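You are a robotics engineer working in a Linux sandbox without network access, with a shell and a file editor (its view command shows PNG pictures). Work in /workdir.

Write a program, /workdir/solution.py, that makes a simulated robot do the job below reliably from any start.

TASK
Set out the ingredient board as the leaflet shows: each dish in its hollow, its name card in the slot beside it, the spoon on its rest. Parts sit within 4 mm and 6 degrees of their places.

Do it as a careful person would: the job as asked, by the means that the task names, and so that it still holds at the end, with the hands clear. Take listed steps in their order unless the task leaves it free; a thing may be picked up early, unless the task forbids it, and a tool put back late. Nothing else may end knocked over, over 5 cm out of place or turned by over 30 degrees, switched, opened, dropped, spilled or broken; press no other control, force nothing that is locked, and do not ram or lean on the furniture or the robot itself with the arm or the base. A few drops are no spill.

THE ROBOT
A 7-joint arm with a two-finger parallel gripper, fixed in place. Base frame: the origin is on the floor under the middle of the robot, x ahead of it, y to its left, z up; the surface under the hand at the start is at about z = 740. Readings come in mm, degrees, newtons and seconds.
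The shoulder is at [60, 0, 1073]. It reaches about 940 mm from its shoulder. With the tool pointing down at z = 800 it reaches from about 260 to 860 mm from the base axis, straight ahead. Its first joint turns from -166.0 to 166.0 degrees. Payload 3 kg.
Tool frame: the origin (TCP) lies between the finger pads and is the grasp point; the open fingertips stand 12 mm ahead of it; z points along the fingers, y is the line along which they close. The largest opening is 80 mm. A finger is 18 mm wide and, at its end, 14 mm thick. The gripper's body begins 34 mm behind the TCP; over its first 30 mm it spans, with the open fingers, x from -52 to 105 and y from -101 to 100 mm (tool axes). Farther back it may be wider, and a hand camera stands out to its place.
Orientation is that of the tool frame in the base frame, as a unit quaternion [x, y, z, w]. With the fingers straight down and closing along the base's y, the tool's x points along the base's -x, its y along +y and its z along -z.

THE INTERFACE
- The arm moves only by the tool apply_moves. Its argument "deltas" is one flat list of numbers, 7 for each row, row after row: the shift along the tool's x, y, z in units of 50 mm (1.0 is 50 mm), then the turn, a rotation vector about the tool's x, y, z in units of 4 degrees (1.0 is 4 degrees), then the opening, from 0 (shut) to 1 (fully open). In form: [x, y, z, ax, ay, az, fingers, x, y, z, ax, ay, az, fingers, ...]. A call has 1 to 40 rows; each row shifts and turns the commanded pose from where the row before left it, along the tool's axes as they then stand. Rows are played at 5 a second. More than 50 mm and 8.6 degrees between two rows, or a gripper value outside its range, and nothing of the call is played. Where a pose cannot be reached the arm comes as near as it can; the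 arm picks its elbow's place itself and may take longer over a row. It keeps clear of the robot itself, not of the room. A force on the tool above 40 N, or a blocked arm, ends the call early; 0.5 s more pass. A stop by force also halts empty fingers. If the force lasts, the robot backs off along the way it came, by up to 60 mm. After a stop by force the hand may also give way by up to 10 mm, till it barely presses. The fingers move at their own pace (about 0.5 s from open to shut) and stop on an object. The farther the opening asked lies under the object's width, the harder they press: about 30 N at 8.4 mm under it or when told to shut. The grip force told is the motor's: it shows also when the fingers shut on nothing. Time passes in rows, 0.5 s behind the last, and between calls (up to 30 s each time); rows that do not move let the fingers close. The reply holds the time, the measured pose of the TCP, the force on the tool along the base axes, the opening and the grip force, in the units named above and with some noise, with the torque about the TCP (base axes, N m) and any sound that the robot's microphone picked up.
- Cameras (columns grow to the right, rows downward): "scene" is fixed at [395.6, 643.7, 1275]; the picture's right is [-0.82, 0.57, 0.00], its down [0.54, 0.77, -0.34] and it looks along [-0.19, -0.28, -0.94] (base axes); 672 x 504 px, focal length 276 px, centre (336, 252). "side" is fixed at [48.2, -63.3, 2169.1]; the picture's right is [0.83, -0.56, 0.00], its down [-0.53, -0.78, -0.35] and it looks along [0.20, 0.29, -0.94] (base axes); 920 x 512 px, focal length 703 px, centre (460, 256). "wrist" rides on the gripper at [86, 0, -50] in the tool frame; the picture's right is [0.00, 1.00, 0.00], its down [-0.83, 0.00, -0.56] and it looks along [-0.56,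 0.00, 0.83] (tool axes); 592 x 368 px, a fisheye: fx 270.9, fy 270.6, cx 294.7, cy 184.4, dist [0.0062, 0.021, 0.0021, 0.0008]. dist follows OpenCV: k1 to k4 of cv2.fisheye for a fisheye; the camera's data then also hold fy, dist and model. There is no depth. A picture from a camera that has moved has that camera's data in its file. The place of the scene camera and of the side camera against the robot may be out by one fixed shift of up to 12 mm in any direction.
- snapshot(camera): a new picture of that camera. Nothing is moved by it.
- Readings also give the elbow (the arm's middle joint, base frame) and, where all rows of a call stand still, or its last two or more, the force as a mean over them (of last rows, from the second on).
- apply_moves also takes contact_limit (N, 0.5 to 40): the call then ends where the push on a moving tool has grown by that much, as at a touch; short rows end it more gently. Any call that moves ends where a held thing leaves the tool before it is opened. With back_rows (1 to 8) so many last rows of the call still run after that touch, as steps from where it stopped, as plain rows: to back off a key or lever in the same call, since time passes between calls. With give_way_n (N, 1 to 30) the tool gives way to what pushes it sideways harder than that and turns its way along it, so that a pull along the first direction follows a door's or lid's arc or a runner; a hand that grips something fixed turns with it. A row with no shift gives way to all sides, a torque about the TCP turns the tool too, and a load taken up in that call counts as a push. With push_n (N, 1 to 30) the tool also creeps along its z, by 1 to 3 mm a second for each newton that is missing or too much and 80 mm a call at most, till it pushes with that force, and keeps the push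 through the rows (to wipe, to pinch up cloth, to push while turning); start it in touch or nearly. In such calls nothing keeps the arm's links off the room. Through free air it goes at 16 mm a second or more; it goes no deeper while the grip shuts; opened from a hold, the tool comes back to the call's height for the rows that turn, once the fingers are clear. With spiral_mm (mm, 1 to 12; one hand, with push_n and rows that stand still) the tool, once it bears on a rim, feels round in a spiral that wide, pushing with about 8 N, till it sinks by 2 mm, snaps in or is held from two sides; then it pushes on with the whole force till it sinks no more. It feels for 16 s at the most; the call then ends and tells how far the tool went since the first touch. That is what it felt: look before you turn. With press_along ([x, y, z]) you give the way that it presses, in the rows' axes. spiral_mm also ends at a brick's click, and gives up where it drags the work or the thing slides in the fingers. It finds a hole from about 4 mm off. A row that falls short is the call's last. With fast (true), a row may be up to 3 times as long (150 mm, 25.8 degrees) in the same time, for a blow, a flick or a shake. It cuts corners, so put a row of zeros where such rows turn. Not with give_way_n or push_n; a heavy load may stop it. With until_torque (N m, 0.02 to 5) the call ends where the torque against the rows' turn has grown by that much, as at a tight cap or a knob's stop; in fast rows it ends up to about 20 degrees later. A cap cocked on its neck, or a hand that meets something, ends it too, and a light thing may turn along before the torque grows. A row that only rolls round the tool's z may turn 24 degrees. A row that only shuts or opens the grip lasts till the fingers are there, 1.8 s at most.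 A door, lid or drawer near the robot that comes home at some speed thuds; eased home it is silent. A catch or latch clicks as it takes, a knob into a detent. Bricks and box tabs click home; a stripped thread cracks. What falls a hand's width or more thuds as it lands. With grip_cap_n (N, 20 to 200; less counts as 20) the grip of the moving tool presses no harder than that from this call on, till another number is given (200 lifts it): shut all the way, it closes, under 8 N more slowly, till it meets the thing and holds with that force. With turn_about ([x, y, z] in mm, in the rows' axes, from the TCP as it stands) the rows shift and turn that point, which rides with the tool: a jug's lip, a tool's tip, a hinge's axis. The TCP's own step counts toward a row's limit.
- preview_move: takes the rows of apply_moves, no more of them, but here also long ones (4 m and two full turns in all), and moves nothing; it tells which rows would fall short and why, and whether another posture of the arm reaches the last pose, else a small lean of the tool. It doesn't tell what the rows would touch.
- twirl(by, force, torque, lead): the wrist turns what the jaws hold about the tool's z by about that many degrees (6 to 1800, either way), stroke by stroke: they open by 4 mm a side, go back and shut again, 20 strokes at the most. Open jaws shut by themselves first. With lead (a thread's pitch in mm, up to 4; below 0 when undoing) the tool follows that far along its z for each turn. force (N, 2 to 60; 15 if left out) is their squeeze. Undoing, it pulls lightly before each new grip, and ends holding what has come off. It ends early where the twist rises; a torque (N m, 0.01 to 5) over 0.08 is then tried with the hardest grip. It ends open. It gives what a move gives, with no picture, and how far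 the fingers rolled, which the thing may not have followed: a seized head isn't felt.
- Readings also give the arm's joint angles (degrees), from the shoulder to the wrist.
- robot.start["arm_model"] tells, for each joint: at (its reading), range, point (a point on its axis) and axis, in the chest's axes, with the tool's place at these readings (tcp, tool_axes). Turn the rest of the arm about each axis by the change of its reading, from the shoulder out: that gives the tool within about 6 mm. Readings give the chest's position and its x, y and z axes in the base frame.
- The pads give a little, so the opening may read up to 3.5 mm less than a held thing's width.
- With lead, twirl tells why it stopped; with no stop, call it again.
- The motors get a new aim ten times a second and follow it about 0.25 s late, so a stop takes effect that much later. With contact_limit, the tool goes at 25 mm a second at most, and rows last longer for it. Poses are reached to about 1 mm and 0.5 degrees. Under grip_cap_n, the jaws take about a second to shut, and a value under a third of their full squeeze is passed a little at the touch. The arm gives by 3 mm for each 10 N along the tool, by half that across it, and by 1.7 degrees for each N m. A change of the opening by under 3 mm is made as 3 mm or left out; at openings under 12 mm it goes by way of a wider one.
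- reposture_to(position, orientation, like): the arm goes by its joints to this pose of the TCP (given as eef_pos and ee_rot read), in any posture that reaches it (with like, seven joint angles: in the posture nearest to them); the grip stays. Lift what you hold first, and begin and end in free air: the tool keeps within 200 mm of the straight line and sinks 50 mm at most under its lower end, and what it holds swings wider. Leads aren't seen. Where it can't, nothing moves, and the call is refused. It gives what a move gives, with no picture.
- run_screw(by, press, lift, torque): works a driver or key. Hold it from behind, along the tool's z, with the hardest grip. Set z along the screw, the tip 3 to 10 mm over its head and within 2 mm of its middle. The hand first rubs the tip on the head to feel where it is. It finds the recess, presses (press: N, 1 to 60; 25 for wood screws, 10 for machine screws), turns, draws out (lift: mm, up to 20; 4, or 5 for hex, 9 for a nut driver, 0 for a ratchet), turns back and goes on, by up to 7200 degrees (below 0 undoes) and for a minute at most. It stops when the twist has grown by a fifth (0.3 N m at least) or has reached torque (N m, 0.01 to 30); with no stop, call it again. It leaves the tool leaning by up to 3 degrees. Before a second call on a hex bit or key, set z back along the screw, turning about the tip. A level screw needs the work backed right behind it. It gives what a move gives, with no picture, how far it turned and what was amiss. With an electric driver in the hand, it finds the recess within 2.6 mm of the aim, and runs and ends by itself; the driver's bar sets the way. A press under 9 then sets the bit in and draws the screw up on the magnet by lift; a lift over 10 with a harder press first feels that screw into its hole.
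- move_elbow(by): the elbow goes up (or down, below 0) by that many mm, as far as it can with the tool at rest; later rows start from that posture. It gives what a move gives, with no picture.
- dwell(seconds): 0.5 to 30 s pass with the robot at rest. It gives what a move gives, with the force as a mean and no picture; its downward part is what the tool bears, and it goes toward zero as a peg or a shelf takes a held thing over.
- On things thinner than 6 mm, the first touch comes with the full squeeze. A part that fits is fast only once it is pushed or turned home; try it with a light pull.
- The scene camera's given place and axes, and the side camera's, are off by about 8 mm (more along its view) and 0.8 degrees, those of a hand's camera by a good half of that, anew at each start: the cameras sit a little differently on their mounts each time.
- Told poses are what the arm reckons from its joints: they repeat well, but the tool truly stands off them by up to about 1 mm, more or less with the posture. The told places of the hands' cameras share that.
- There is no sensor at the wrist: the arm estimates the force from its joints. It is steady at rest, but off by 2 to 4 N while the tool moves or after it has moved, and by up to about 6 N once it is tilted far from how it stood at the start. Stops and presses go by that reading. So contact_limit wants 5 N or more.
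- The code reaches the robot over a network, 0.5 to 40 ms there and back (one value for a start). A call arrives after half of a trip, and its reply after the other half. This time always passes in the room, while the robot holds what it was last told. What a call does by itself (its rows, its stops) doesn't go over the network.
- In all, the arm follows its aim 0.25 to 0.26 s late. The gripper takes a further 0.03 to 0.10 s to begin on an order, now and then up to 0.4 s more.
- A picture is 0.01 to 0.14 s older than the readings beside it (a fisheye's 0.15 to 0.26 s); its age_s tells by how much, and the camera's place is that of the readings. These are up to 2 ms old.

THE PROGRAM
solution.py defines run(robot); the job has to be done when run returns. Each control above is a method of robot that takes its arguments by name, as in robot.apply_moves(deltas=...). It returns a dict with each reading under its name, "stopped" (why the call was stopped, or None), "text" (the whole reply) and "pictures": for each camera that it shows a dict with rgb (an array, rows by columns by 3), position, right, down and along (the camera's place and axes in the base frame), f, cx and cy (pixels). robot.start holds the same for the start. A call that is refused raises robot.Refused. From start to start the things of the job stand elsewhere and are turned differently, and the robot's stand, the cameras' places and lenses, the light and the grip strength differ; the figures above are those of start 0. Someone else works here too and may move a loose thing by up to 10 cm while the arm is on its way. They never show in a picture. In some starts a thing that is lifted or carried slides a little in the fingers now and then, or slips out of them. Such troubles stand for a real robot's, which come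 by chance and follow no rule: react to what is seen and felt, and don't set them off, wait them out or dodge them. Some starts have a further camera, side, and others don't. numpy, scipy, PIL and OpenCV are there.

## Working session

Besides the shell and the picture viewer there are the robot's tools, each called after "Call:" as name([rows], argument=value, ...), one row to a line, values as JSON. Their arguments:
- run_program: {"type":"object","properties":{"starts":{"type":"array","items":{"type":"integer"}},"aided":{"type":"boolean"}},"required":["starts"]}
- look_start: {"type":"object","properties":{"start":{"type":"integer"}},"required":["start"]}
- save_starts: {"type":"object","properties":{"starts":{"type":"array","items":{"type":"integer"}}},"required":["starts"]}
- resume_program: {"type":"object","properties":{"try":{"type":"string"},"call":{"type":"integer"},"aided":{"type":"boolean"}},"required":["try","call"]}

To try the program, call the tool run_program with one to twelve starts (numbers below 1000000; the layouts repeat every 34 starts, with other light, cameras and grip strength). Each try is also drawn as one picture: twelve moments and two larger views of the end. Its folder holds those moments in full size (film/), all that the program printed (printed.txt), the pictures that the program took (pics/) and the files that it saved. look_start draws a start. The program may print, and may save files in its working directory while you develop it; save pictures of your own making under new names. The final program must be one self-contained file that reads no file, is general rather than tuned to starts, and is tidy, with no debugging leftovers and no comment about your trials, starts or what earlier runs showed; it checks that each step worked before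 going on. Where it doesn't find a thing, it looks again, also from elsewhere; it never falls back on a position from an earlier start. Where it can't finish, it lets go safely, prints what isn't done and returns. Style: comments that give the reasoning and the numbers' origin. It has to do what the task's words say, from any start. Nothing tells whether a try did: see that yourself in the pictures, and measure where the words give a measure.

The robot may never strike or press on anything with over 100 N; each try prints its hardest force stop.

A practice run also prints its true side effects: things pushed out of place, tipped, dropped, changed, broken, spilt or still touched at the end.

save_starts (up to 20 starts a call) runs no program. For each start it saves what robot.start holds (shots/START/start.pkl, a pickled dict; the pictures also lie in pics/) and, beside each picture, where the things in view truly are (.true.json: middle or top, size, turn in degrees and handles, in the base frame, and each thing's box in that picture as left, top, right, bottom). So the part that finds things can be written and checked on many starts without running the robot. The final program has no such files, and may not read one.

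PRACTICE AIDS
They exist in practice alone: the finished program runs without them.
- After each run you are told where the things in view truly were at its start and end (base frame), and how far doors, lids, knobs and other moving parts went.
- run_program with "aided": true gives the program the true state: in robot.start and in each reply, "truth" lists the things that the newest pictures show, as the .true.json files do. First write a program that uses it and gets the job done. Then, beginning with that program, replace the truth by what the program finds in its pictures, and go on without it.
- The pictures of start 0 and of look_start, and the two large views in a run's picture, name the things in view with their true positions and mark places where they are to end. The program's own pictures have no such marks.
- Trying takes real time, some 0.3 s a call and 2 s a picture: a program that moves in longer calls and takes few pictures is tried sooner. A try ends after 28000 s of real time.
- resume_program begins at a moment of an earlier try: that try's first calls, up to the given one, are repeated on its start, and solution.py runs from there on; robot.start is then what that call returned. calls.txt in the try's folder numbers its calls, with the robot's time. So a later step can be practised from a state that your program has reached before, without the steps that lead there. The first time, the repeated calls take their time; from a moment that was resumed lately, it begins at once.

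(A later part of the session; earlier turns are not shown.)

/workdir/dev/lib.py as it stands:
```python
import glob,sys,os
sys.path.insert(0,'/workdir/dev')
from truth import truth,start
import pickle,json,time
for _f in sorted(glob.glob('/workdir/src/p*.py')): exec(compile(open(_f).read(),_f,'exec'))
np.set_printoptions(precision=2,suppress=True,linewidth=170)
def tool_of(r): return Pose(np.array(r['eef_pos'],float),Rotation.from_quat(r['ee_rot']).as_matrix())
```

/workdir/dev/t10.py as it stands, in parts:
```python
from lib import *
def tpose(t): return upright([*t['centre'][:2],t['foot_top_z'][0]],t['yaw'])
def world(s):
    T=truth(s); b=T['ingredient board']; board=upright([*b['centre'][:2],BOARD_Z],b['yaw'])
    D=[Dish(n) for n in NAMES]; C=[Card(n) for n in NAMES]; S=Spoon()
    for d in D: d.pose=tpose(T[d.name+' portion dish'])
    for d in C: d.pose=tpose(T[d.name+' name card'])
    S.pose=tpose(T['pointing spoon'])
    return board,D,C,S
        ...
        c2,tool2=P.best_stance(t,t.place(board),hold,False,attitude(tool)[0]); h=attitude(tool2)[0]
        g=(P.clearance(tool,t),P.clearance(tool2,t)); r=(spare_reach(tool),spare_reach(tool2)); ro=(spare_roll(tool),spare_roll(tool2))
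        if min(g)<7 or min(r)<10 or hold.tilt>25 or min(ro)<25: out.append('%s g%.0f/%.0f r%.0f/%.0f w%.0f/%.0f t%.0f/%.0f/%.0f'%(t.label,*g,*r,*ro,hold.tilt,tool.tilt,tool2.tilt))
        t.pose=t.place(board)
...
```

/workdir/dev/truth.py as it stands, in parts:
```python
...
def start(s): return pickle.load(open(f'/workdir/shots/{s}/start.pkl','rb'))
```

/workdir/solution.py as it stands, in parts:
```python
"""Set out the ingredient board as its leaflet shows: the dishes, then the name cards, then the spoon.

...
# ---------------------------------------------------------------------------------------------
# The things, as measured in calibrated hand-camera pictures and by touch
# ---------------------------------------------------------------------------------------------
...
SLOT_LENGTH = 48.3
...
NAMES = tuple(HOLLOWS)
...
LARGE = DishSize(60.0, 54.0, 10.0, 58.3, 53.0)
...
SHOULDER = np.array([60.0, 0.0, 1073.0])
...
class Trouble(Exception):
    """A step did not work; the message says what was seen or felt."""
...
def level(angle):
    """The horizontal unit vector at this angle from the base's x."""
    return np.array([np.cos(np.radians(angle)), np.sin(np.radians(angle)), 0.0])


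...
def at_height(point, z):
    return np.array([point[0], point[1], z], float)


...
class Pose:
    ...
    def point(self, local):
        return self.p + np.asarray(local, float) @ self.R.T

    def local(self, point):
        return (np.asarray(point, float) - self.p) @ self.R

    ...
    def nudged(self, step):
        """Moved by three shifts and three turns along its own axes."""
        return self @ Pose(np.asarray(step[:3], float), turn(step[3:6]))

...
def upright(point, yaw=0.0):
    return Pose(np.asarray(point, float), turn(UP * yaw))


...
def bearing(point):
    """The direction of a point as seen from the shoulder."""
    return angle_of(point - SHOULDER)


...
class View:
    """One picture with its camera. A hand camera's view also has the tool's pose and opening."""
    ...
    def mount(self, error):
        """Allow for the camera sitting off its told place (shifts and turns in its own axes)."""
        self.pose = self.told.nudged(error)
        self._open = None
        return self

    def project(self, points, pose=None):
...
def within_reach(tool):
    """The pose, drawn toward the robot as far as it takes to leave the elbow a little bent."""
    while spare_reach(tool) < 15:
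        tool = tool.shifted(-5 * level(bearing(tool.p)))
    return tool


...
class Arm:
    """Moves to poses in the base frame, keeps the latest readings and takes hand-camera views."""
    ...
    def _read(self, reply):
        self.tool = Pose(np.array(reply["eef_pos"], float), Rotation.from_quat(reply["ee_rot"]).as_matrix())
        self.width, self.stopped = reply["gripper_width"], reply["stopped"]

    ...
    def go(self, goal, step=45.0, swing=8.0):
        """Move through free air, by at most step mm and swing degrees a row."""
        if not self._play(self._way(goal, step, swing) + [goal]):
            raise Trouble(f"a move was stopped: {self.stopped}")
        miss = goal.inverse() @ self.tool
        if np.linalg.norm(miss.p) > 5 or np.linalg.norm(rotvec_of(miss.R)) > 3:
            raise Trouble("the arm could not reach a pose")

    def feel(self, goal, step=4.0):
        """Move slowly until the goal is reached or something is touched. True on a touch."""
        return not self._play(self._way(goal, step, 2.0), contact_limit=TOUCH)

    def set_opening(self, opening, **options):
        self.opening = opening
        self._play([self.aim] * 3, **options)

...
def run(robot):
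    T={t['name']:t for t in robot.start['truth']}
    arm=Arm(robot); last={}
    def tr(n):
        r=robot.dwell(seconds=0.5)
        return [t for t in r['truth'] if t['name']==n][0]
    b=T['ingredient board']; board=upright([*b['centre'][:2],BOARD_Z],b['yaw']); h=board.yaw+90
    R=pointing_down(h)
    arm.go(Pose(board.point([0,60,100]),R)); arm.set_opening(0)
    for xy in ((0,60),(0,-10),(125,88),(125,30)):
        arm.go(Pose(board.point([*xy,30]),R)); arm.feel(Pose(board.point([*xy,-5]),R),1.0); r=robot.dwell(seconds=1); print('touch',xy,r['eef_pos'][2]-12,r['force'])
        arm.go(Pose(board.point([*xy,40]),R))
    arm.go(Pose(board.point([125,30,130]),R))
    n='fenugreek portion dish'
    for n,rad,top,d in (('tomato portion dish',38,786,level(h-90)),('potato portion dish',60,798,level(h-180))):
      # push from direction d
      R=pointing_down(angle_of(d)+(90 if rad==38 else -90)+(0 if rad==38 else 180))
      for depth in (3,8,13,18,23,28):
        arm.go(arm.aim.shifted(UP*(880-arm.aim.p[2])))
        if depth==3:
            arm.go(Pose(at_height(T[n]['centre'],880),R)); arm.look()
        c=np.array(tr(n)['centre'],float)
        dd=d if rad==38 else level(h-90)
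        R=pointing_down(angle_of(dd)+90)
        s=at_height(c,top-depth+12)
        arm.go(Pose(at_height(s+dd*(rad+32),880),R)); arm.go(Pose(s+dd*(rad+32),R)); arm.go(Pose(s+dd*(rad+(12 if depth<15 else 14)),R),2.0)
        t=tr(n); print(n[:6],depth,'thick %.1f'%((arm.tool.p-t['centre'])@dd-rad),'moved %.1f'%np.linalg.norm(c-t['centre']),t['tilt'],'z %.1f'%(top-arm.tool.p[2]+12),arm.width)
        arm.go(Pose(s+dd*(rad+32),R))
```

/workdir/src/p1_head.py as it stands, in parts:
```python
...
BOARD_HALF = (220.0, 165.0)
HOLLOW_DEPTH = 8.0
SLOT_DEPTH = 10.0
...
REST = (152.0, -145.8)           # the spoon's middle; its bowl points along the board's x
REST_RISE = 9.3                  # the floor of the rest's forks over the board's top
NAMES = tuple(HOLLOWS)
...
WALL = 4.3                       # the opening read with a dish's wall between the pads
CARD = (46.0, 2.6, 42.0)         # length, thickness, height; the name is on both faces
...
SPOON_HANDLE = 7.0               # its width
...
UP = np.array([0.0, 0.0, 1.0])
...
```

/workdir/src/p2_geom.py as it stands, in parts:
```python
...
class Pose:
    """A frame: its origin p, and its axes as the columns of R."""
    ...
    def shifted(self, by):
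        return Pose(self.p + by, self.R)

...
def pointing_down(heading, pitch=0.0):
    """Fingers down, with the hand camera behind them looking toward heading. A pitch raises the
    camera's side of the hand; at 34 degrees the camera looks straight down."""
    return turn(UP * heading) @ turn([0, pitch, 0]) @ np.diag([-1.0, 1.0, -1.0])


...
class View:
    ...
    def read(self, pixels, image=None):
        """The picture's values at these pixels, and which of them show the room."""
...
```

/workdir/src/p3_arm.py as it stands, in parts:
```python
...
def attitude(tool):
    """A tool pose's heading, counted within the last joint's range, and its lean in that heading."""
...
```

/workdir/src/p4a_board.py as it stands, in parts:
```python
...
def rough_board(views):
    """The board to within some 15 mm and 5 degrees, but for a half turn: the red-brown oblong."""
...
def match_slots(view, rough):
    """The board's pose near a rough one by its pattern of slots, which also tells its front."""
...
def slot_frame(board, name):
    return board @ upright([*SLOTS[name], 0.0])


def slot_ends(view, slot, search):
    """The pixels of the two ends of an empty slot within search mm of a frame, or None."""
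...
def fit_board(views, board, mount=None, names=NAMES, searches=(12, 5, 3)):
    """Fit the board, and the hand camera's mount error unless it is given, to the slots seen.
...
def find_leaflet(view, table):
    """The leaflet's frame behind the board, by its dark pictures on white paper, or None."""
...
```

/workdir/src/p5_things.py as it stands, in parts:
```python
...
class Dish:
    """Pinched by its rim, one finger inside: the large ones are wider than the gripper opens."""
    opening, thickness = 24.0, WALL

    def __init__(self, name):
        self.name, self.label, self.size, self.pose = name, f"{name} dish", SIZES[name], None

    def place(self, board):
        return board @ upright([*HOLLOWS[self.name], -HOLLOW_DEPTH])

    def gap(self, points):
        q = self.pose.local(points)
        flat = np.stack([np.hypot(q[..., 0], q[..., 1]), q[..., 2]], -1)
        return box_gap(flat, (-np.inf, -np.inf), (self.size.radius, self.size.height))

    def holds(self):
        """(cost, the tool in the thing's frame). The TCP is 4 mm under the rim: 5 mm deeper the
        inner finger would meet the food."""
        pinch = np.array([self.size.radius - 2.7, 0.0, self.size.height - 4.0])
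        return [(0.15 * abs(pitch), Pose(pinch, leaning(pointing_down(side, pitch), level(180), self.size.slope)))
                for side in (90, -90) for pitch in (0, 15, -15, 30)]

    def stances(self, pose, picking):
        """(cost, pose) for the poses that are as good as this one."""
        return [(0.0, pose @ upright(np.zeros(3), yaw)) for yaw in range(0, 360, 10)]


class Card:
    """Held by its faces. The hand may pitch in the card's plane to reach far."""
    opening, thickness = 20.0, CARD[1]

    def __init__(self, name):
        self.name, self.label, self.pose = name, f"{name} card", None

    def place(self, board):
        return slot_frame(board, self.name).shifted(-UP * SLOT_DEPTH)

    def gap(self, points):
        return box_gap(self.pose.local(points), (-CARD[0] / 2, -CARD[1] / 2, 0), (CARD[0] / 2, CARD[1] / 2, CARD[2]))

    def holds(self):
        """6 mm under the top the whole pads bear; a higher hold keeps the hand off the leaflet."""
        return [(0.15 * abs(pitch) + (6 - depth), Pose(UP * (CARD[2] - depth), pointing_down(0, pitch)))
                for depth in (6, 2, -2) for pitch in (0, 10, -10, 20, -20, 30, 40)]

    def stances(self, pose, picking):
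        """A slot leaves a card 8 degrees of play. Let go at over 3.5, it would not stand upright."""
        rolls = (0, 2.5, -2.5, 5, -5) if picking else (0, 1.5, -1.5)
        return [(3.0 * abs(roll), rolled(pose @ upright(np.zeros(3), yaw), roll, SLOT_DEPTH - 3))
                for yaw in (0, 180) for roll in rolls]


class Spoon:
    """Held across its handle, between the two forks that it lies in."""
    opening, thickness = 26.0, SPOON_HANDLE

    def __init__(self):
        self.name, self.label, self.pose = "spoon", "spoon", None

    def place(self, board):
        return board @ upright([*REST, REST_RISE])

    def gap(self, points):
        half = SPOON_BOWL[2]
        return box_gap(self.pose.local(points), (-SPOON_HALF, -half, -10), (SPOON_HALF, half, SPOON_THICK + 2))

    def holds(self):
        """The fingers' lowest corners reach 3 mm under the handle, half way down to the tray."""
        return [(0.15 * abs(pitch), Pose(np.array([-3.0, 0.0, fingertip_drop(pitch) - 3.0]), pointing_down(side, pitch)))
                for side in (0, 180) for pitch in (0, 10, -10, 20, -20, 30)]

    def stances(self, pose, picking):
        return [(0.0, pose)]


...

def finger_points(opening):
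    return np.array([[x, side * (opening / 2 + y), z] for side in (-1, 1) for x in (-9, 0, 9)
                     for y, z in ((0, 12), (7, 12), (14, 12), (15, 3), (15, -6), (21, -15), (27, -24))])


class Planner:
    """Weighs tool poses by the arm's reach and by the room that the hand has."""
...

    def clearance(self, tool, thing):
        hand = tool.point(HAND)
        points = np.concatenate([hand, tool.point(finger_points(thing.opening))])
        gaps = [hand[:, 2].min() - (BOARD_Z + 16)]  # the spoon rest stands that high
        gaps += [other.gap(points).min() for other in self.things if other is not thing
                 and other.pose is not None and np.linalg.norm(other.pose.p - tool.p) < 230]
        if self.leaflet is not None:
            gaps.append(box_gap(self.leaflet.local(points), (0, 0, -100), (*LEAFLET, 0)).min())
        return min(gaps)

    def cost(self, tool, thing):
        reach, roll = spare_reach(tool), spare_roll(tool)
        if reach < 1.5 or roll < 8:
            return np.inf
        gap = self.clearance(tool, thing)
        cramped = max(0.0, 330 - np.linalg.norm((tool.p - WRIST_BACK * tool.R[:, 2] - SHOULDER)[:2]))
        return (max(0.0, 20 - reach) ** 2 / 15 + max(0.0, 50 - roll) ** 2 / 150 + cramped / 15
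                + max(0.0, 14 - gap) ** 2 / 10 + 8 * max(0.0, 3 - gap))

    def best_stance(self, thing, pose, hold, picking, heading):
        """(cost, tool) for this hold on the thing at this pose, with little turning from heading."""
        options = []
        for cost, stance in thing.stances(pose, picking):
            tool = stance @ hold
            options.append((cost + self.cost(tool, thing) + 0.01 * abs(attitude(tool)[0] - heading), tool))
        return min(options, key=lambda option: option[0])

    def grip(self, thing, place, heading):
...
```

```bash
cd /workdir; cut -c1-200 runs/011_start0/calls.txt | head -70
```

```text
1 2.4 s apply_moves
2 3.9 s apply_moves
3 5.5 s apply_moves
4 12.6 s apply_moves
5 14.1 s dwell
6 15.0 s apply_moves
7 16.6 s apply_moves
8 21.2 s apply_moves
9 22.7 s dwell
10 23.7 s apply_moves
11 25.6 s apply_moves
12 32.7 s apply_moves
13 34.2 s dwell
14 35.1 s apply_moves
15 36.7 s apply_moves
16 41.5 s apply_moves
17 43.1 s dwell
18 44.0 s apply_moves
19 45.8 s apply_moves
20 46.7 s apply_moves
21 49.0 s apply_moves
22 50.1 s dwell
23 50.1 s snapshot
24 51.1 s dwell
25 52.7 s apply_moves
26 54.2 s apply_moves
27 57.6 s apply_moves
28 58.6 s dwell
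29 59.5 s apply_moves
30 61.1 s apply_moves
31 62.1 s dwell
32 63.0 s apply_moves
33 64.6 s apply_moves
34 67.9 s apply_moves
35 69.0 s dwell
36 69.9 s apply_moves
37 71.4 s apply_moves
38 72.5 s dwell
39 73.4 s apply_moves
40 75.2 s apply_moves
41 78.5 s apply_moves
42 79.5 s dwell
43 80.5 s apply_moves
44 82.2 s apply_moves
45 83.2 s dwell
46 84.2 s apply_moves
47 85.9 s apply_moves
48 89.0 s apply_moves
49 90.1 s dwell
50 91.0 s apply_moves
51 92.8 s apply_moves
52 93.8 s dwell
53 94.7 s apply_moves
54 96.5 s apply_moves
55 99.6 s apply_moves
56 100.6 s dwell
57 101.6 s apply_moves
58 103.3 s apply_moves
59 104.3 s dwell
60 105.3 s apply_moves
61 107.0 s apply_moves
62 110.2 s apply_moves
63 111.2 s dwell
64 112.1 s apply_moves
65 113.9 s apply_moves
66 119.7 s apply_moves
```

View /workdir/runs/011_start0/film.png

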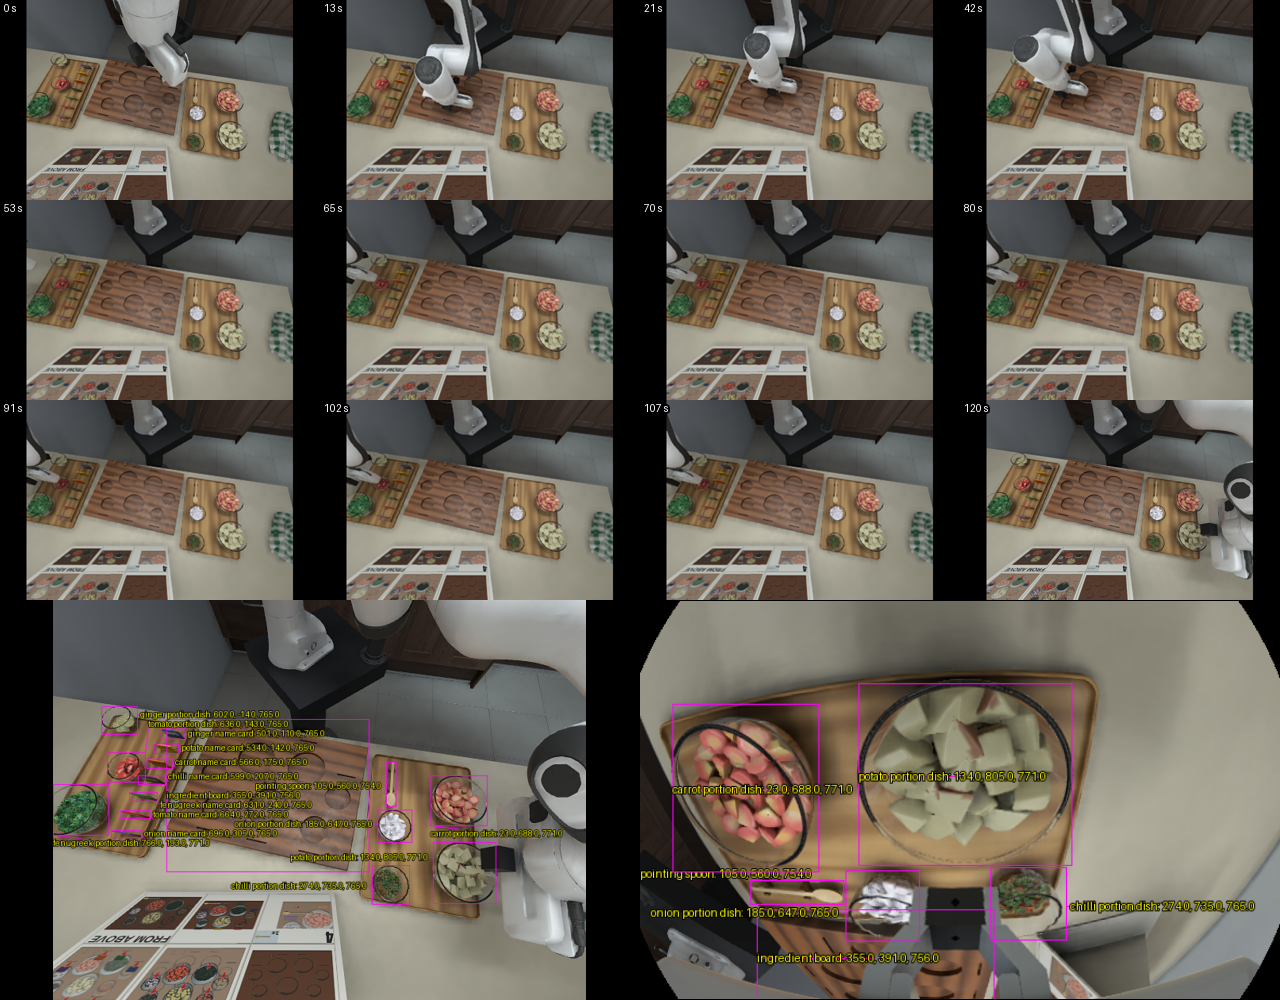

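```bash
cd /workdir; python - <<'E'
p='src/p1_head.py'; s=open(p).read()
s=s.replace("HOLLOW_DEPTH = 8.0","HOLLOW_DEPTH = 10.0")
open(p,'w').write(s)
p='src/p5_things.py'; s=open(p).read()
s=s.replace("opening, thickness = 24.0, WALL","thickness, approach, release, drop = WALL, 24.0, 16.0, 0.0")
s=s.replace("opening, thickness = 20.0, CARD[1]","thickness, approach, release, drop = CARD[1], 18.0, 6.5, 5.0")
s=s.replace("opening, thickness = 26.0, SPOON_HANDLE","thickness, approach, release, drop = SPOON_HANDLE, 26.0, 16.0, 0.0")
s=s.replace('''        """6 mm under the top the whole pads bear; a higher hold keeps the hand off the leaflet."""
        return [(0.15 * abs(pitch) + (6 - depth), Pose(UP * (CARD[2] - depth), pointing_down(0, pitch)))
                for depth in (6, 2, -2) for pitch in (0, 10, -10, 20, -20, 30, 40)]
''','''        """With the TCP 5 mm under the top the whole pads bear. A hold higher up or off the middle
        leaves more room beside the dish and the leaflet."""
        return [(0.15 * abs(pitch) + 0.8 * (5 - depth) + 0.25 * abs(x),
                 Pose(np.array([x, 0.0, CARD[2] - depth]), pointing_down(0, pitch)))
                for depth in (5, -1) for x in (0, 13, -13) for pitch in (0, 10, -10, 20, -20, 30, 40, 48)]
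''')
s=s.replace("(15, 3), (15, -6), (21, -15), (27, -24)","(14, 3), (14, -2), (14.3, -6), (18.3, -10.6), (21.2, -15), (27, -24)")
s=s.replace("def clearance(self, tool, thing):","def clearance(self, tool, thing, opening):").replace("finger_points(thing.opening)","finger_points(opening)")
s=s.replace("def cost(self, tool, thing):","def cost(self, tool, thing, opening):").replace("gap = self.clearance(tool, thing)","gap = self.clearance(tool, thing, opening)")
s=s.replace('''        options = []
        for cost, stance in thing.stances(pose, picking):
            tool = stance @ hold
            options.append((cost + self.cost(tool, thing) + 0.01 * abs(attitude(tool)[0] - heading), tool))
''','''        options = []
        for cost, stance in thing.stances(pose if picking else pose.shifted(UP * thing.drop), picking):
            tool = stance @ hold
            cost += self.cost(tool, thing, thing.approach if picking else thing.release)
            options.append((cost + 0.01 * abs(attitude(tool)[0] - heading), tool))
''')
s=s.replace("roll, SLOT_DEPTH - 3))","roll, SLOT_DEPTH - 3 if picking else 2))")
open(p,'w').write(s)
p='dev/t10.py'; s=open(p).read()
s=s.replace("P.clearance(tool,t),P.clearance(tool2,t)","P.clearance(tool,t,t.approach),P.clearance(tool2,t,t.release)")
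s=s.replace("if min(g)<7 or min(r)<10 or hold.tilt>25 or min(ro)<25:","if min(g)<1.5 or min(r)<10 or hold.tilt>25 or min(ro)<25 or (s==0):")
s=s.replace("t%.0f/%.0f/%.0f'%(t.label,*g,*r,*ro,hold.tilt,tool.tilt,tool2.tilt)","t%.0f/%.0f/%.0f %s'%(t.label,*g,*r,*ro,hold.tilt,tool.tilt,tool2.tilt,hold.p)")
open(p,'w').write(s)
E
cd dev; python t10.py 0 1 4 7 11 25 26 28 29
```

```text
0 4.0s tomato dish g22/31 r167/211 w150/101 t8/9/9 [35.3  0.  38. ] | chilli dish g24/20 r71/224 w85/126 t8/8/9 [35.3  0.  38. ] | ginger dish g15/18 r298/224 w161/87 t8/8/9 [35.3  0.  38. ] | onion dish g13/19 r165/292 w98/141 t8/8/9 [35.3  0.  38. ] | potato dish g36/15 r35/215 w94/145 t10/10/10 [57.3  0.  50. ] | fenugreek dish g24/40 r147/359 w152/120 t10/10/10 [57.3  0.  50. ] | carrot dish g36/14 r80/429 w97/149 t10/10/10 [57.3  0.  50. ] | tomato card g18/3 r139/133 w98/138 t0/0/2 [ 0.  0. 37.] | potato card g21/6 r305/170 w91/127 t0/0/0 [ 0.  0. 43.] | chilli card g18/3 r223/169 w95/116 t0/0/2 [ 0.  0. 37.] | ginger card g29/7 r343/306 w88/152 t0/0/0 [ 0.  0. 37.] | onion card g29/7 r96/375 w100/108 t0/0/0 [ 0.  0. 37.] | fenugreek card g35/5 r177/437 w96/141 t0/0/0 [-13.   0.  43.] | carrot card g43/5 r271/458 w94/129 t0/0/0 [13.  0. 43.] | spoon g4/8 r236/452 w70/110 t0/0/0 [-3.  0.  9.]
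1 3.9s 
4 4.6s spoon g8/8 r243/116 w59/19 t0/0/0 [-3.  0.  9.]
7 4.2s onion card g12/9 r9/202 w97/49 t20/21/20 [13.  0. 37.]
11 3.5s fenugreek dish g6/10 r21/308 w85/116 t31/31/31 [57.3  0.  50. ] | chilli card g11/2 r104/4 w88/102 t30/30/30 [ 0.  0. 37.] | onion card g-3/9 r4/72 w95/57 t40/40/40 [13.  0. 43.]
25 4.4s 
26 4.0s 
28 3.8s chilli card g11/2 r124/7 w91/107 t30/30/30 [ 0.  0. 37.] | onion card g12/9 r9/147 w97/51 t20/21/20 [13.  0. 37.]
29 4.5s 
```

```bash
cd /workdir; sed -i 's/return \[(3.0 \* abs(roll), rolled/return [((3.0 if picking else 6.0) * abs(roll), rolled/' src/p5_things.py
cat > dev/aided1.py <<'E'

import pickle, json
TRAVEL_Z=885.0
def tname(t): return {'Dish':t.name+' portion dish','Card':t.name+' name card','Spoon':'pointing spoon'}[type(t).__name__]
class Spy:
    def __init__(s,robot):
        s.r=robot; s.start=robot.start; s.n=0; s.T={t['name']:t for t in robot.start['truth']}; s.tag=''; s.held=None; s.log=[]; s.Refused=robot.Refused; s.last=robot.start
    def __getattr__(s,k):
        f=getattr(s.r,k)
        def g(**kw):
            r=f(**kw); s.n+=1
            if 'eef_pos' in r: s.last=r
            for t in r.get('truth',[]):
                o=s.T.get(t['name']); s.T[t['name']]=t
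                if o and t['name']!=s.held and (np.abs(np.subtract(o['centre'],t['centre'])).max()>1.5 or abs(o['tilt']-t['tilt'])>1):
                    print('  !! call',s.n,s.tag,t['name'],'moved',o['centre'],o['yaw'],'->',t['centre'],t['yaw'],t['tilt'],'eef',s.last['eef_pos'])
            if r.get('stopped') and 'contact' not in str(r['stopped'])[:60]: print('  stop call',s.n,s.tag,r['stopped'][:150])
            s.log.append(dict(n=s.n,k=k,tag=s.tag,held=s.held,T={a:dict(b) for a,b in s.T.items()},seen=[t['name'] for t in r.get('truth',[])],**{a:s.last[a] for a in ('eef_pos','ee_rot','gripper_width','force','clock','stopped','text')}))
            return r
        return g
def run(robot):
    spy=Spy(robot)
    try: job(spy)
    finally: pickle.dump(spy.log,open('log.pkl','wb'))
def job(spy):
    arm=Arm(spy)
    def look(tag):
        spy.tag=tag; return arm.look()
    def true(t):
        q=spy.T[tname(t)]; return upright([*q['centre'][:2],q['foot_top_z'][0]],q['yaw'] if not isinstance(t,Dish) else 0)
    def travel(goal,step=45):
        if arm.aim.p[2]<TRAVEL_Z-2: arm.go(Pose(at_height(arm.aim.p,TRAVEL_Z),arm.aim.R),step)
        arm.go(Pose(at_height(goal.p,max(goal.p[2],TRAVEL_Z)),goal.R),step)
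        if goal.p[2]<TRAVEL_Z-1: arm.go(goal,step)
    st=spy.start
    rough=rough_board([View(p,arm.tool if c=='wrist' else None) for c,p in st['pictures'].items()])
    def facing(b): return b if b.R[:,1]@level(bearing(b.p))>0 else b@upright(np.zeros(3),180)
    table=facing(rough)
    def stand(x,y,z,yaw,pitch): return within_reach(Pose(at_height(table.point([x,y,0]),z),pointing_down(table.yaw+90+yaw,pitch)))
    travel(stand(0,0,1000,0,34)); V=[look('board')]
    board=match_slots(V[0],rough); table=facing(board)
    for q in ((0,0,950,0,0),(-100,60,885,0,15),(0,0,980,70,20),(0,0,980,-70,20),(100,60,885,0,15)):
        travel(stand(*q)); V.append(look('board'))
    board,arm.mount,n=fit_board(V,board); table=facing(board)
    b=spy.T['ingredient board']; print('board',board.p.round(1),round(board.yaw,2),b['centre'],b['yaw'],arm.mount.round(2),n)
    spy.log[-1]['mount']=arm.mount; spy.log[-1]['board']=(board.p,board.R)
    travel(stand(0,100,990,0,-15)); leaf=find_leaflet(look('leaflet'),table); print('leaflet',leaf and table.local(leaf.p).round())
    D=[Dish(n) for n in NAMES]; C=[Card(n) for n in NAMES]; S=Spoon(); P=Planner(D+C+[S]); P.leaflet=leaf
    for q in ((370,60,985,0,34),(340,-110,960,0,12),(-340,-110,960,0,12),(-370,60,985,0,34)):
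        travel(stand(*q)); look('survey')
    for t in P.things: t.pose=true(t)
    order=sorted(D,key=lambda d:(d.size is LARGE,-np.linalg.norm(d.place(board).p-SHOULDER)))+sorted(C,key=lambda d:-np.linalg.norm(d.place(board).p-SHOULDER))+[S]
    for t in order:
      for attempt in range(3):
        try:
            for o in P.things: o.pose=true(o)
            for _ in range(3):
                grip,hold=P.grip(t,t.place(board),attitude(arm.aim)[0]); arm.opening=t.approach
                spy.tag='to '+t.label
                travel(Pose(at_height(grip.p,TRAVEL_Z),grip.R)); look('hover '+t.label)
                if np.linalg.norm(true(t).p-t.pose.p)<2:
                    arm.go(grip.shifted(UP*30)); look('near '+t.label)
                    if np.linalg.norm(true(t).p-t.pose.p)<2: break
                for o in P.things: o.pose=true(o)
            spy.tag='take '+t.label
            if arm.feel(grip): raise Trouble('touch at pick %.1f'%(arm.tool.p-grip.p)[2])
            spy.held=tname(t); arm.set_opening(0); w=arm.width
            def inhand():
                q=spy.T[tname(t)]; return arm.tool.local(q['centre']).round(0).tolist(),q['tilt']
            h0=inhand(); look('grip '+t.label)
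            arm.go(Pose(at_height(grip.p,TRAVEL_Z),grip.R),20); look('lifted '+t.label); h1=inhand()
            _,goal=P.best_stance(t,t.place(board),hold,False,attitude(arm.aim)[0])
            spy.tag='carry '+t.label; travel(Pose(at_height(goal.p,TRAVEL_Z),goal.R),30); v=look('above '+t.label); h2=inhand()
            if isinstance(t,Card):
                e=slot_ends(v,slot_frame(board,t.name),3)
                if e is None: print('  no slot')
                else:
                    sl=slot_frame(board,t.name); ends=np.array([[-SLOT_LENGTH/2,0,0],[SLOT_LENGTH/2,0,0]])
                    x=least_squares(lambda x:(v.project(sl.nudged([x[0],x[1],0,0,0,x[2]]).point(ends))-e).ravel(),np.zeros(3)).x
                    print('  slot off',x.round(2)); goal=goal.shifted(sl.R@[x[0],x[1],0])
            rise=18 if not isinstance(t,Card) else 12
            arm.go(goal.shifted(UP*rise),20); look('low '+t.label); h3=inhand()
            spy.tag='set '+t.label
            touch=arm.feel(goal.shifted(-UP*(3 if t.drop==0 else 0)),2.5); dz=(arm.tool.p-goal.p)[2]; h4=inhand()
            arm.set_opening(t.release); spy.held=None
            arm.go(Pose(at_height(arm.aim.p,TRAVEL_Z),arm.aim.R),20); arm.set_opening(50); look('placed '+t.label)
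            q=spy.T[tname(t)]; err=t.place(board).local(at_height(q['centre'],q['foot_top_z'][0]))
            big=max(np.abs(np.subtract(h0[0],h[0])).max() for h in (h1,h2,h3,h4))>1.5 or max(h[1] for h in (h1,h2,h3))>2
            print(t.label,'w',w,'touch',touch,round(dz,1),'err',err.round(1),'tilt',q['tilt'],'t',spy.last['clock'],(h0,h1,h2,h3,h4) if big else '')
            break
        except Trouble as e:
            print('TROUBLE',t.label,spy.tag,spy.n,e,spy.T[tname(t)]['centre'],spy.T[tname(t)]['tilt'],arm.tool.p,arm.width); spy.held=None
            arm.set_opening(t.approach); arm.go(Pose(at_height(arm.aim.p,TRAVEL_Z),arm.aim.R),20); look('trouble '+t.label)
            if spy.T[tname(t)]['tilt']>15: break
    for q in ((0,0,1000,0,34),(0,-60,930,0,10)):
        travel(stand(*q)); look('final')
E
cat src/p*.py dev/aided1.py > solution.py
```

```text
(no output)
```

Call:
run_program(starts=[0], aided=true)

```text
start 0: the program ran to its end; ended at 536 s after 414 calls; force stops 0; side effects: none; picture: runs/012_start0/film.png
truly, at the start (base frame, mm): ingredient board middle [355.0, 391.0, 756.0], turned -48.0 degrees; pointing spoon middle [105.0, 560.0, 754.0], turned 45.0 degrees; potato portion dish middle [134.0, 805.0, 771.0], turned -134.0 degrees; potato name card middle [534.0, 142.0, 765.0], turned -45.0 degrees; tomato portion dish middle [646.0, 132.0, 765.0], turned -29.0 degrees; tomato name card middle [664.0, 272.0, 765.0], turned -45.0 degrees; chilli portion dish middle [274.0, 735.0, 765.0], turned -102.0 degrees; chilli name card middle [599.0, 207.0, 765.0], turned -45.0 degrees; ginger portion dish middle [602.0, -14.0, 765.0], turned -147.0 degrees; ginger name card middle [501.0, 110.0, 765.0], turned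 -45.0 degrees; onion portion dish middle [185.0, 647.0, 765.0], turned -45.0 degrees; onion name card middle [696.0, 305.0, 765.0], turned -45.0 degrees; fenugreek portion dish middle [766.0, 193.0, 771.0], turned -45.0 degrees; fenugreek name card middle [631.0, 240.0, 765.0], turned -45.0 degrees; carrot portion dish middle [23.0, 688.0, 771.0], turned -25.0 degrees; carrot name card middle [566.0, 175.0, 765.0], turned -45.0 degrees
truly, at the end (base frame, mm): ingredient board middle [355.0, 391.0, 756.0], turned -48.0 degrees; pointing spoon middle [348.0, 182.0, 768.0], turned -48.0 degrees; potato portion dish middle [399.0, 430.0, 775.0], turned -120.0 degrees; potato name card middle [463.0, 488.0, 769.0], turned -48.0 degrees; tomato portion dish middle [335.0, 542.0, 769.0], turned -27.0 degrees; tomato name card middle [378.0, 582.0, 769.0], turned -48.0 degrees; chilli portion dish middle [504.0, 356.0, 769.0], turned -98.0 degrees; chilli name card middle [546.0, 396.0, 769.0], turned -48.0 degrees; ginger portion dish middle [241.0, 513.0, 769.0], turned -145.0 degrees; ginger name card middle [188.0, 477.0, 769.0], turned -48.0 degrees; onion portion dish middle [463.0, 268.0, 769.0], turned -43.0 degrees; onion name card middle [424.0, 216.0, 769.0], turned -48.0 degrees; fenugreek portion dish middle [260.0, 398.0, 775.0], turned -42.0 degrees; fenugreek name card middle [210.0, 334.0, 769.0], turned -48.0 degrees; carrot portion dish middle [352.0, 295.0, 775.0], turned -15.0 degrees; carrot name card middle [281.0, 255.0, 769.0], turned -48.0 degrees
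s asked; the commanded pose now lies on the row's line, as far along as the tool got
potato dish w 2.7 touch True 1.0 err [ 1.  -1.1  0.2] tilt 0 t 210.4 (([2.0, 53.0, 34.0], 0), ([2.0, 52.0, 33.0], 0), ([2.0, 51.0, 34.0], 0), ([2.0, 52.0, 34.0], 0), ([2.0, 53.0, 33.0], 0))
  stop call 178 set fenugreek dish stopped in row 10: the force on the tool changed by as much as was asked; the commanded pose now lies on the row's line, as far along as the tool got
fenugreek dish w 4.3 touch True 0.5 err [-0.1  0.1  0.2] tilt 0 t 243.6 
  stop call 203 set carrot dish stopped in row 11: the force on the tool changed by as much as was asked; the commanded pose now lies on the row's line, as far along as the tool got
carrot dish w 3.5 touch True 0.1 err [ 0.6 -1.   0.2] tilt 0 t 276.8 
  slot off [ 0.36 -0.11  0.33]
  !! call 230 set tomato card tomato name card moved [377.0, 581.0, 769.0] -48.0 -> [378.0, 582.0, 769.0] -48.0 0 eef [378.6, 580.9, 884.9]
tomato card w 2.3 touch False 0.2 err [-0.7  0.1  0.2] tilt 0 t 308.7 
  slot off [ 0.43 -0.01 -0.02]
potato card w 2.3 touch False -0.2 err [ 1.1 -0.2  0.2] tilt 0 t 340.0 
  slot off [ 0.29 -0.04 -0.35]
  !! call 280 set chilli card chilli name card moved [547.0, 397.0, 769.0] -48.0 -> [546.0, 396.0, 769.0] -48.0 0 eef [546.9, 396.3, 884.1]
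chilli card w 2.3 touch False -0.1 err [-0.  -0.6  0.2] tilt 0 t 369.9 
  slot off [ 0.24  0.   -0.14]
  stop call 303 set ginger card stopped in row 6: the force on the tool changed by as much as was asked; the commanded pose now lies on the row's line, as far along as the tool got
  !! call 305 set ginger card ginger name card moved [189.0, 478.0, 769.0] -48.0 -> [188.0, 477.0, 769.0] -48.0 0 eef [188.9, 476.6, 885.2]
ginger card w 2.3 touch True 5.5 err [-0.7 -0.2  0.2] tilt 0 t 401.5 
  slot off [-0.15 -0.06 -0.04]
onion card w 2.3 touch False -0.0 err [ 1.2 -1.   0.2] tilt 0 t 432.9 
  slot off [ 0.12  0.18 -0.04]
  stop call 353 set fenugreek card stopped in row 6: the force on the tool changed by as much as was asked; the commanded pose now lies on the row's line, as far along as the tool got
  !! call 355 set fenugreek card fenugreek name card moved [210.0, 333.0, 769.0] -48.0 -> [210.0, 334.0, 769.0] -48.0 0 eef [219.0, 324.8, 885.0]
fenugreek card w 2.3 touch True 3.7 err [-0.2 -0.   0.2] tilt 0 t 463.4 
  slot off [ 0.67 -0.17  0.12]
carrot card w 2.3 touch False -0.1 err [ 1.2 -0.6  0.2] tilt 0 t 494.2 
spoon w 6.2 touch False -2.4 err [-1.7  0.2 -2.1] tilt 0 t 528.2
```

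```bash
cd /workdir; head -20 runs/012_start0/printed.txt | cut -c1-220; ls runs/012_start0/pics | wc -l; ls -la --time-style=full-iso runs/012_start0/pics | awk '{print $7,$9}' | grep png | sed -n '1,40p' | tr '\n' ' '
```

```text
board [354.7 391.1 757.8] -47.75 [355.0, 391.0, 756.0] -48.0 [ 1.12  0.68 -4.53 -0.18  0.24  0.07] 26
leaflet [-199.  218.  -14.]
  stop call 53 set tomato dish stopped in row 11: the force on the tool changed by as much as was asked; the commanded pose now lies on the row's line, as far along as the tool got
tomato dish w 4.3 touch True -0.2 err [ 0.  -1.2  0.2] tilt 0 t 79.8 
  stop call 78 set chilli dish stopped in row 11: the force on the tool changed by as much as was asked; the commanded pose now lies on the row's line, as far along as the tool got
chilli dish w 4.3 touch True 2.3 err [ 1.4 -1.1  0.2] tilt 0 t 111.4 (([1.0, 31.0, 22.0], 2), ([1.0, 31.0, 24.0], 3), ([1.0, 30.0, 24.0], 3), ([1.0, 31.0, 24.0], 3), ([-0.0, 31.0, 23.0], 2))
  stop call 103 set ginger dish stopped in row 10: the force on the tool changed by as much as was asked; the commanded pose now lies on the row's line, as far along as the tool got
ginger dish w 3.9 touch True 4.5 err [-2.2  0.8  0.2] tilt 0 t 144.9 (([-1.0, -30.0, 23.0], 2), ([-0.0, -29.0, 25.0], 4), ([-1.0, -29.0, 24.0], 4), ([-0.0, -29.0, 25.0], 4), ([-0.0, -30.0, 24.0], 4))
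  stop call 128 set onion dish stopped in row 10: the force on the tool changed by as much as was asked; the commanded pose now lies on the row's line, as far along as the tool got
onion dish w 3.9 touch True 1.0 err [-0.6  0.4  0.2] tilt 0 t 177.0 
  stop call 153 set potato dish stopped in row 11: the force on the tool changed by as much as was asked; the commanded pose now lies on the row's line, as far along as the tool got
potato dish w 2.7 touch True 1.0 err [ 1.  -1.1  0.2] tilt 0 t 210.4 (([2.0, 53.0, 34.0], 0), ([2.0, 52.0, 33.0], 0), ([2.0, 51.0, 34.0], 0), ([2.0, 52.0, 34.0], 0), ([2.0, 53.0, 33.0], 0))
  stop call 178 set fenugreek dish stopped in row 10: the force on the tool changed by as much as was asked; the commanded pose now lies on the row's line, as far along as the tool got
fenugreek dish w 4.3 touch True 0.5 err [-0.1  0.1  0.2] tilt 0 t 243.6 
  stop call 203 set carrot dish stopped in row 11: the force on the tool changed by as much as was asked; the commanded pose now lies on the row's line, as far along as the tool got
carrot dish w 3.5 touch True 0.1 err [ 0.6 -1.   0.2] tilt 0 t 276.8 
  slot off [ 0.36 -0.11  0.33]
  !! call 230 set tomato card tomato name card moved [377.0, 581.0, 769.0] -48.0 -> [378.0, 582.0, 769.0] -48.0 0 eef [378.6, 580.9, 884.9]
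tomato card w 2.3 touch False 0.2 err [-0.7  0.1  0.2] tilt 0 t 308.7 
  slot off [ 0.43 -0.01 -0.02]
242
00:00:00.000000000 000_scene.png 00:00:00.000000000 000_side.png 00:00:00.000000000 000_wrist.png 00:00:00.000000000 003_wrist.png 00:00:00.000000000 007_wrist.png 00:00:00.000000000 010_wrist.png 00:00:00.000000000 014_wrist.png 00:00:00.000000000 018_wrist.png 00:00:00.000000000 022_wrist.png 00:00:00.000000000 025_wrist.png 00:00:00.000000000 029_wrist.png 00:00:00.000000000 032_wrist.png 00:00:00.000000000 036_wrist.png 00:00:00.000000000 039_wrist.png 00:00:00.000000000 043_wrist.png 00:00:00.000000000 046_wrist.png 00:00:00.000000000 051_wrist.png 00:00:00.000000000 055_wrist.png 00:00:00.000000000 059_wrist.png 00:00:00.000000000 062_wrist.png 00:00:00.000000000 070_wrist.png 00:00:00.000000000 073_wrist.png 00:00:00.000000000 077_wrist.png 00:00:00.000000000 082_wrist.png 00:00:00.000000000 085_wrist.png 00:00:00.000000000 089_wrist.png 00:00:00.000000000 092_wrist.png 00:00:00.000000000 100_wrist.png 00:00:00.000000000 103_wrist.png 00:00:00.000000000 107_wrist.png 00:00:00.000000000 111_wrist.png 00:00:00.000000000 115_wrist.png 00:00:00.000000000 119_wrist.png 00:00:00.000000000 122_wrist.png 00:00:00.000000000 129_wrist.png 00:00:00.000000000 133_wrist.png 00:00:00.000000000 136_wrist.png 00:00:00.000000000 140_wrist.png 00:00:00.000000000 144_wrist.png 00:00:00.000000000 147_wrist.png 
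```

View /workdir/runs/012_start0/film.png

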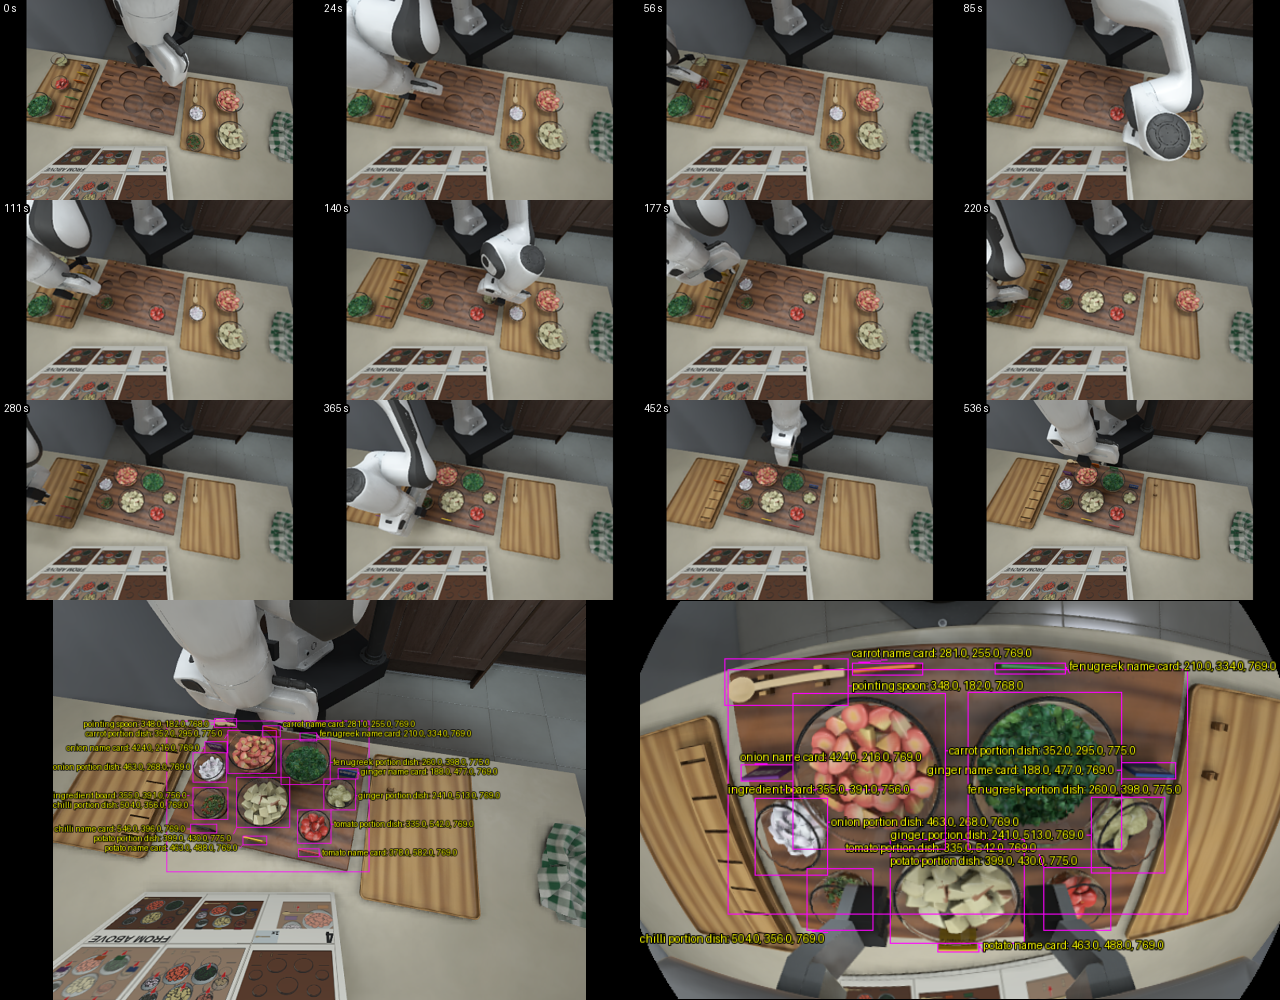

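```bash
cd /workdir; sed -i "s/'contact' not in str(r\['stopped'\])\[:60\]/'as much as was asked' not in str(r['stopped'])/; s/o\['tilt'\]-t\['tilt'\])>1)/o['tilt']-t['tilt'])>1)/" dev/aided1.py; sed -i "s/max()>1.5 or abs(o/max()>2.5 or abs(o/" dev/aided1.py; sed -i 's/REST_RISE = 9.3 /REST_RISE = 7.3 /' src/p1_head.py; cat src/p*.py dev/aided1.py > solution.py
```

```text
(no output)
```

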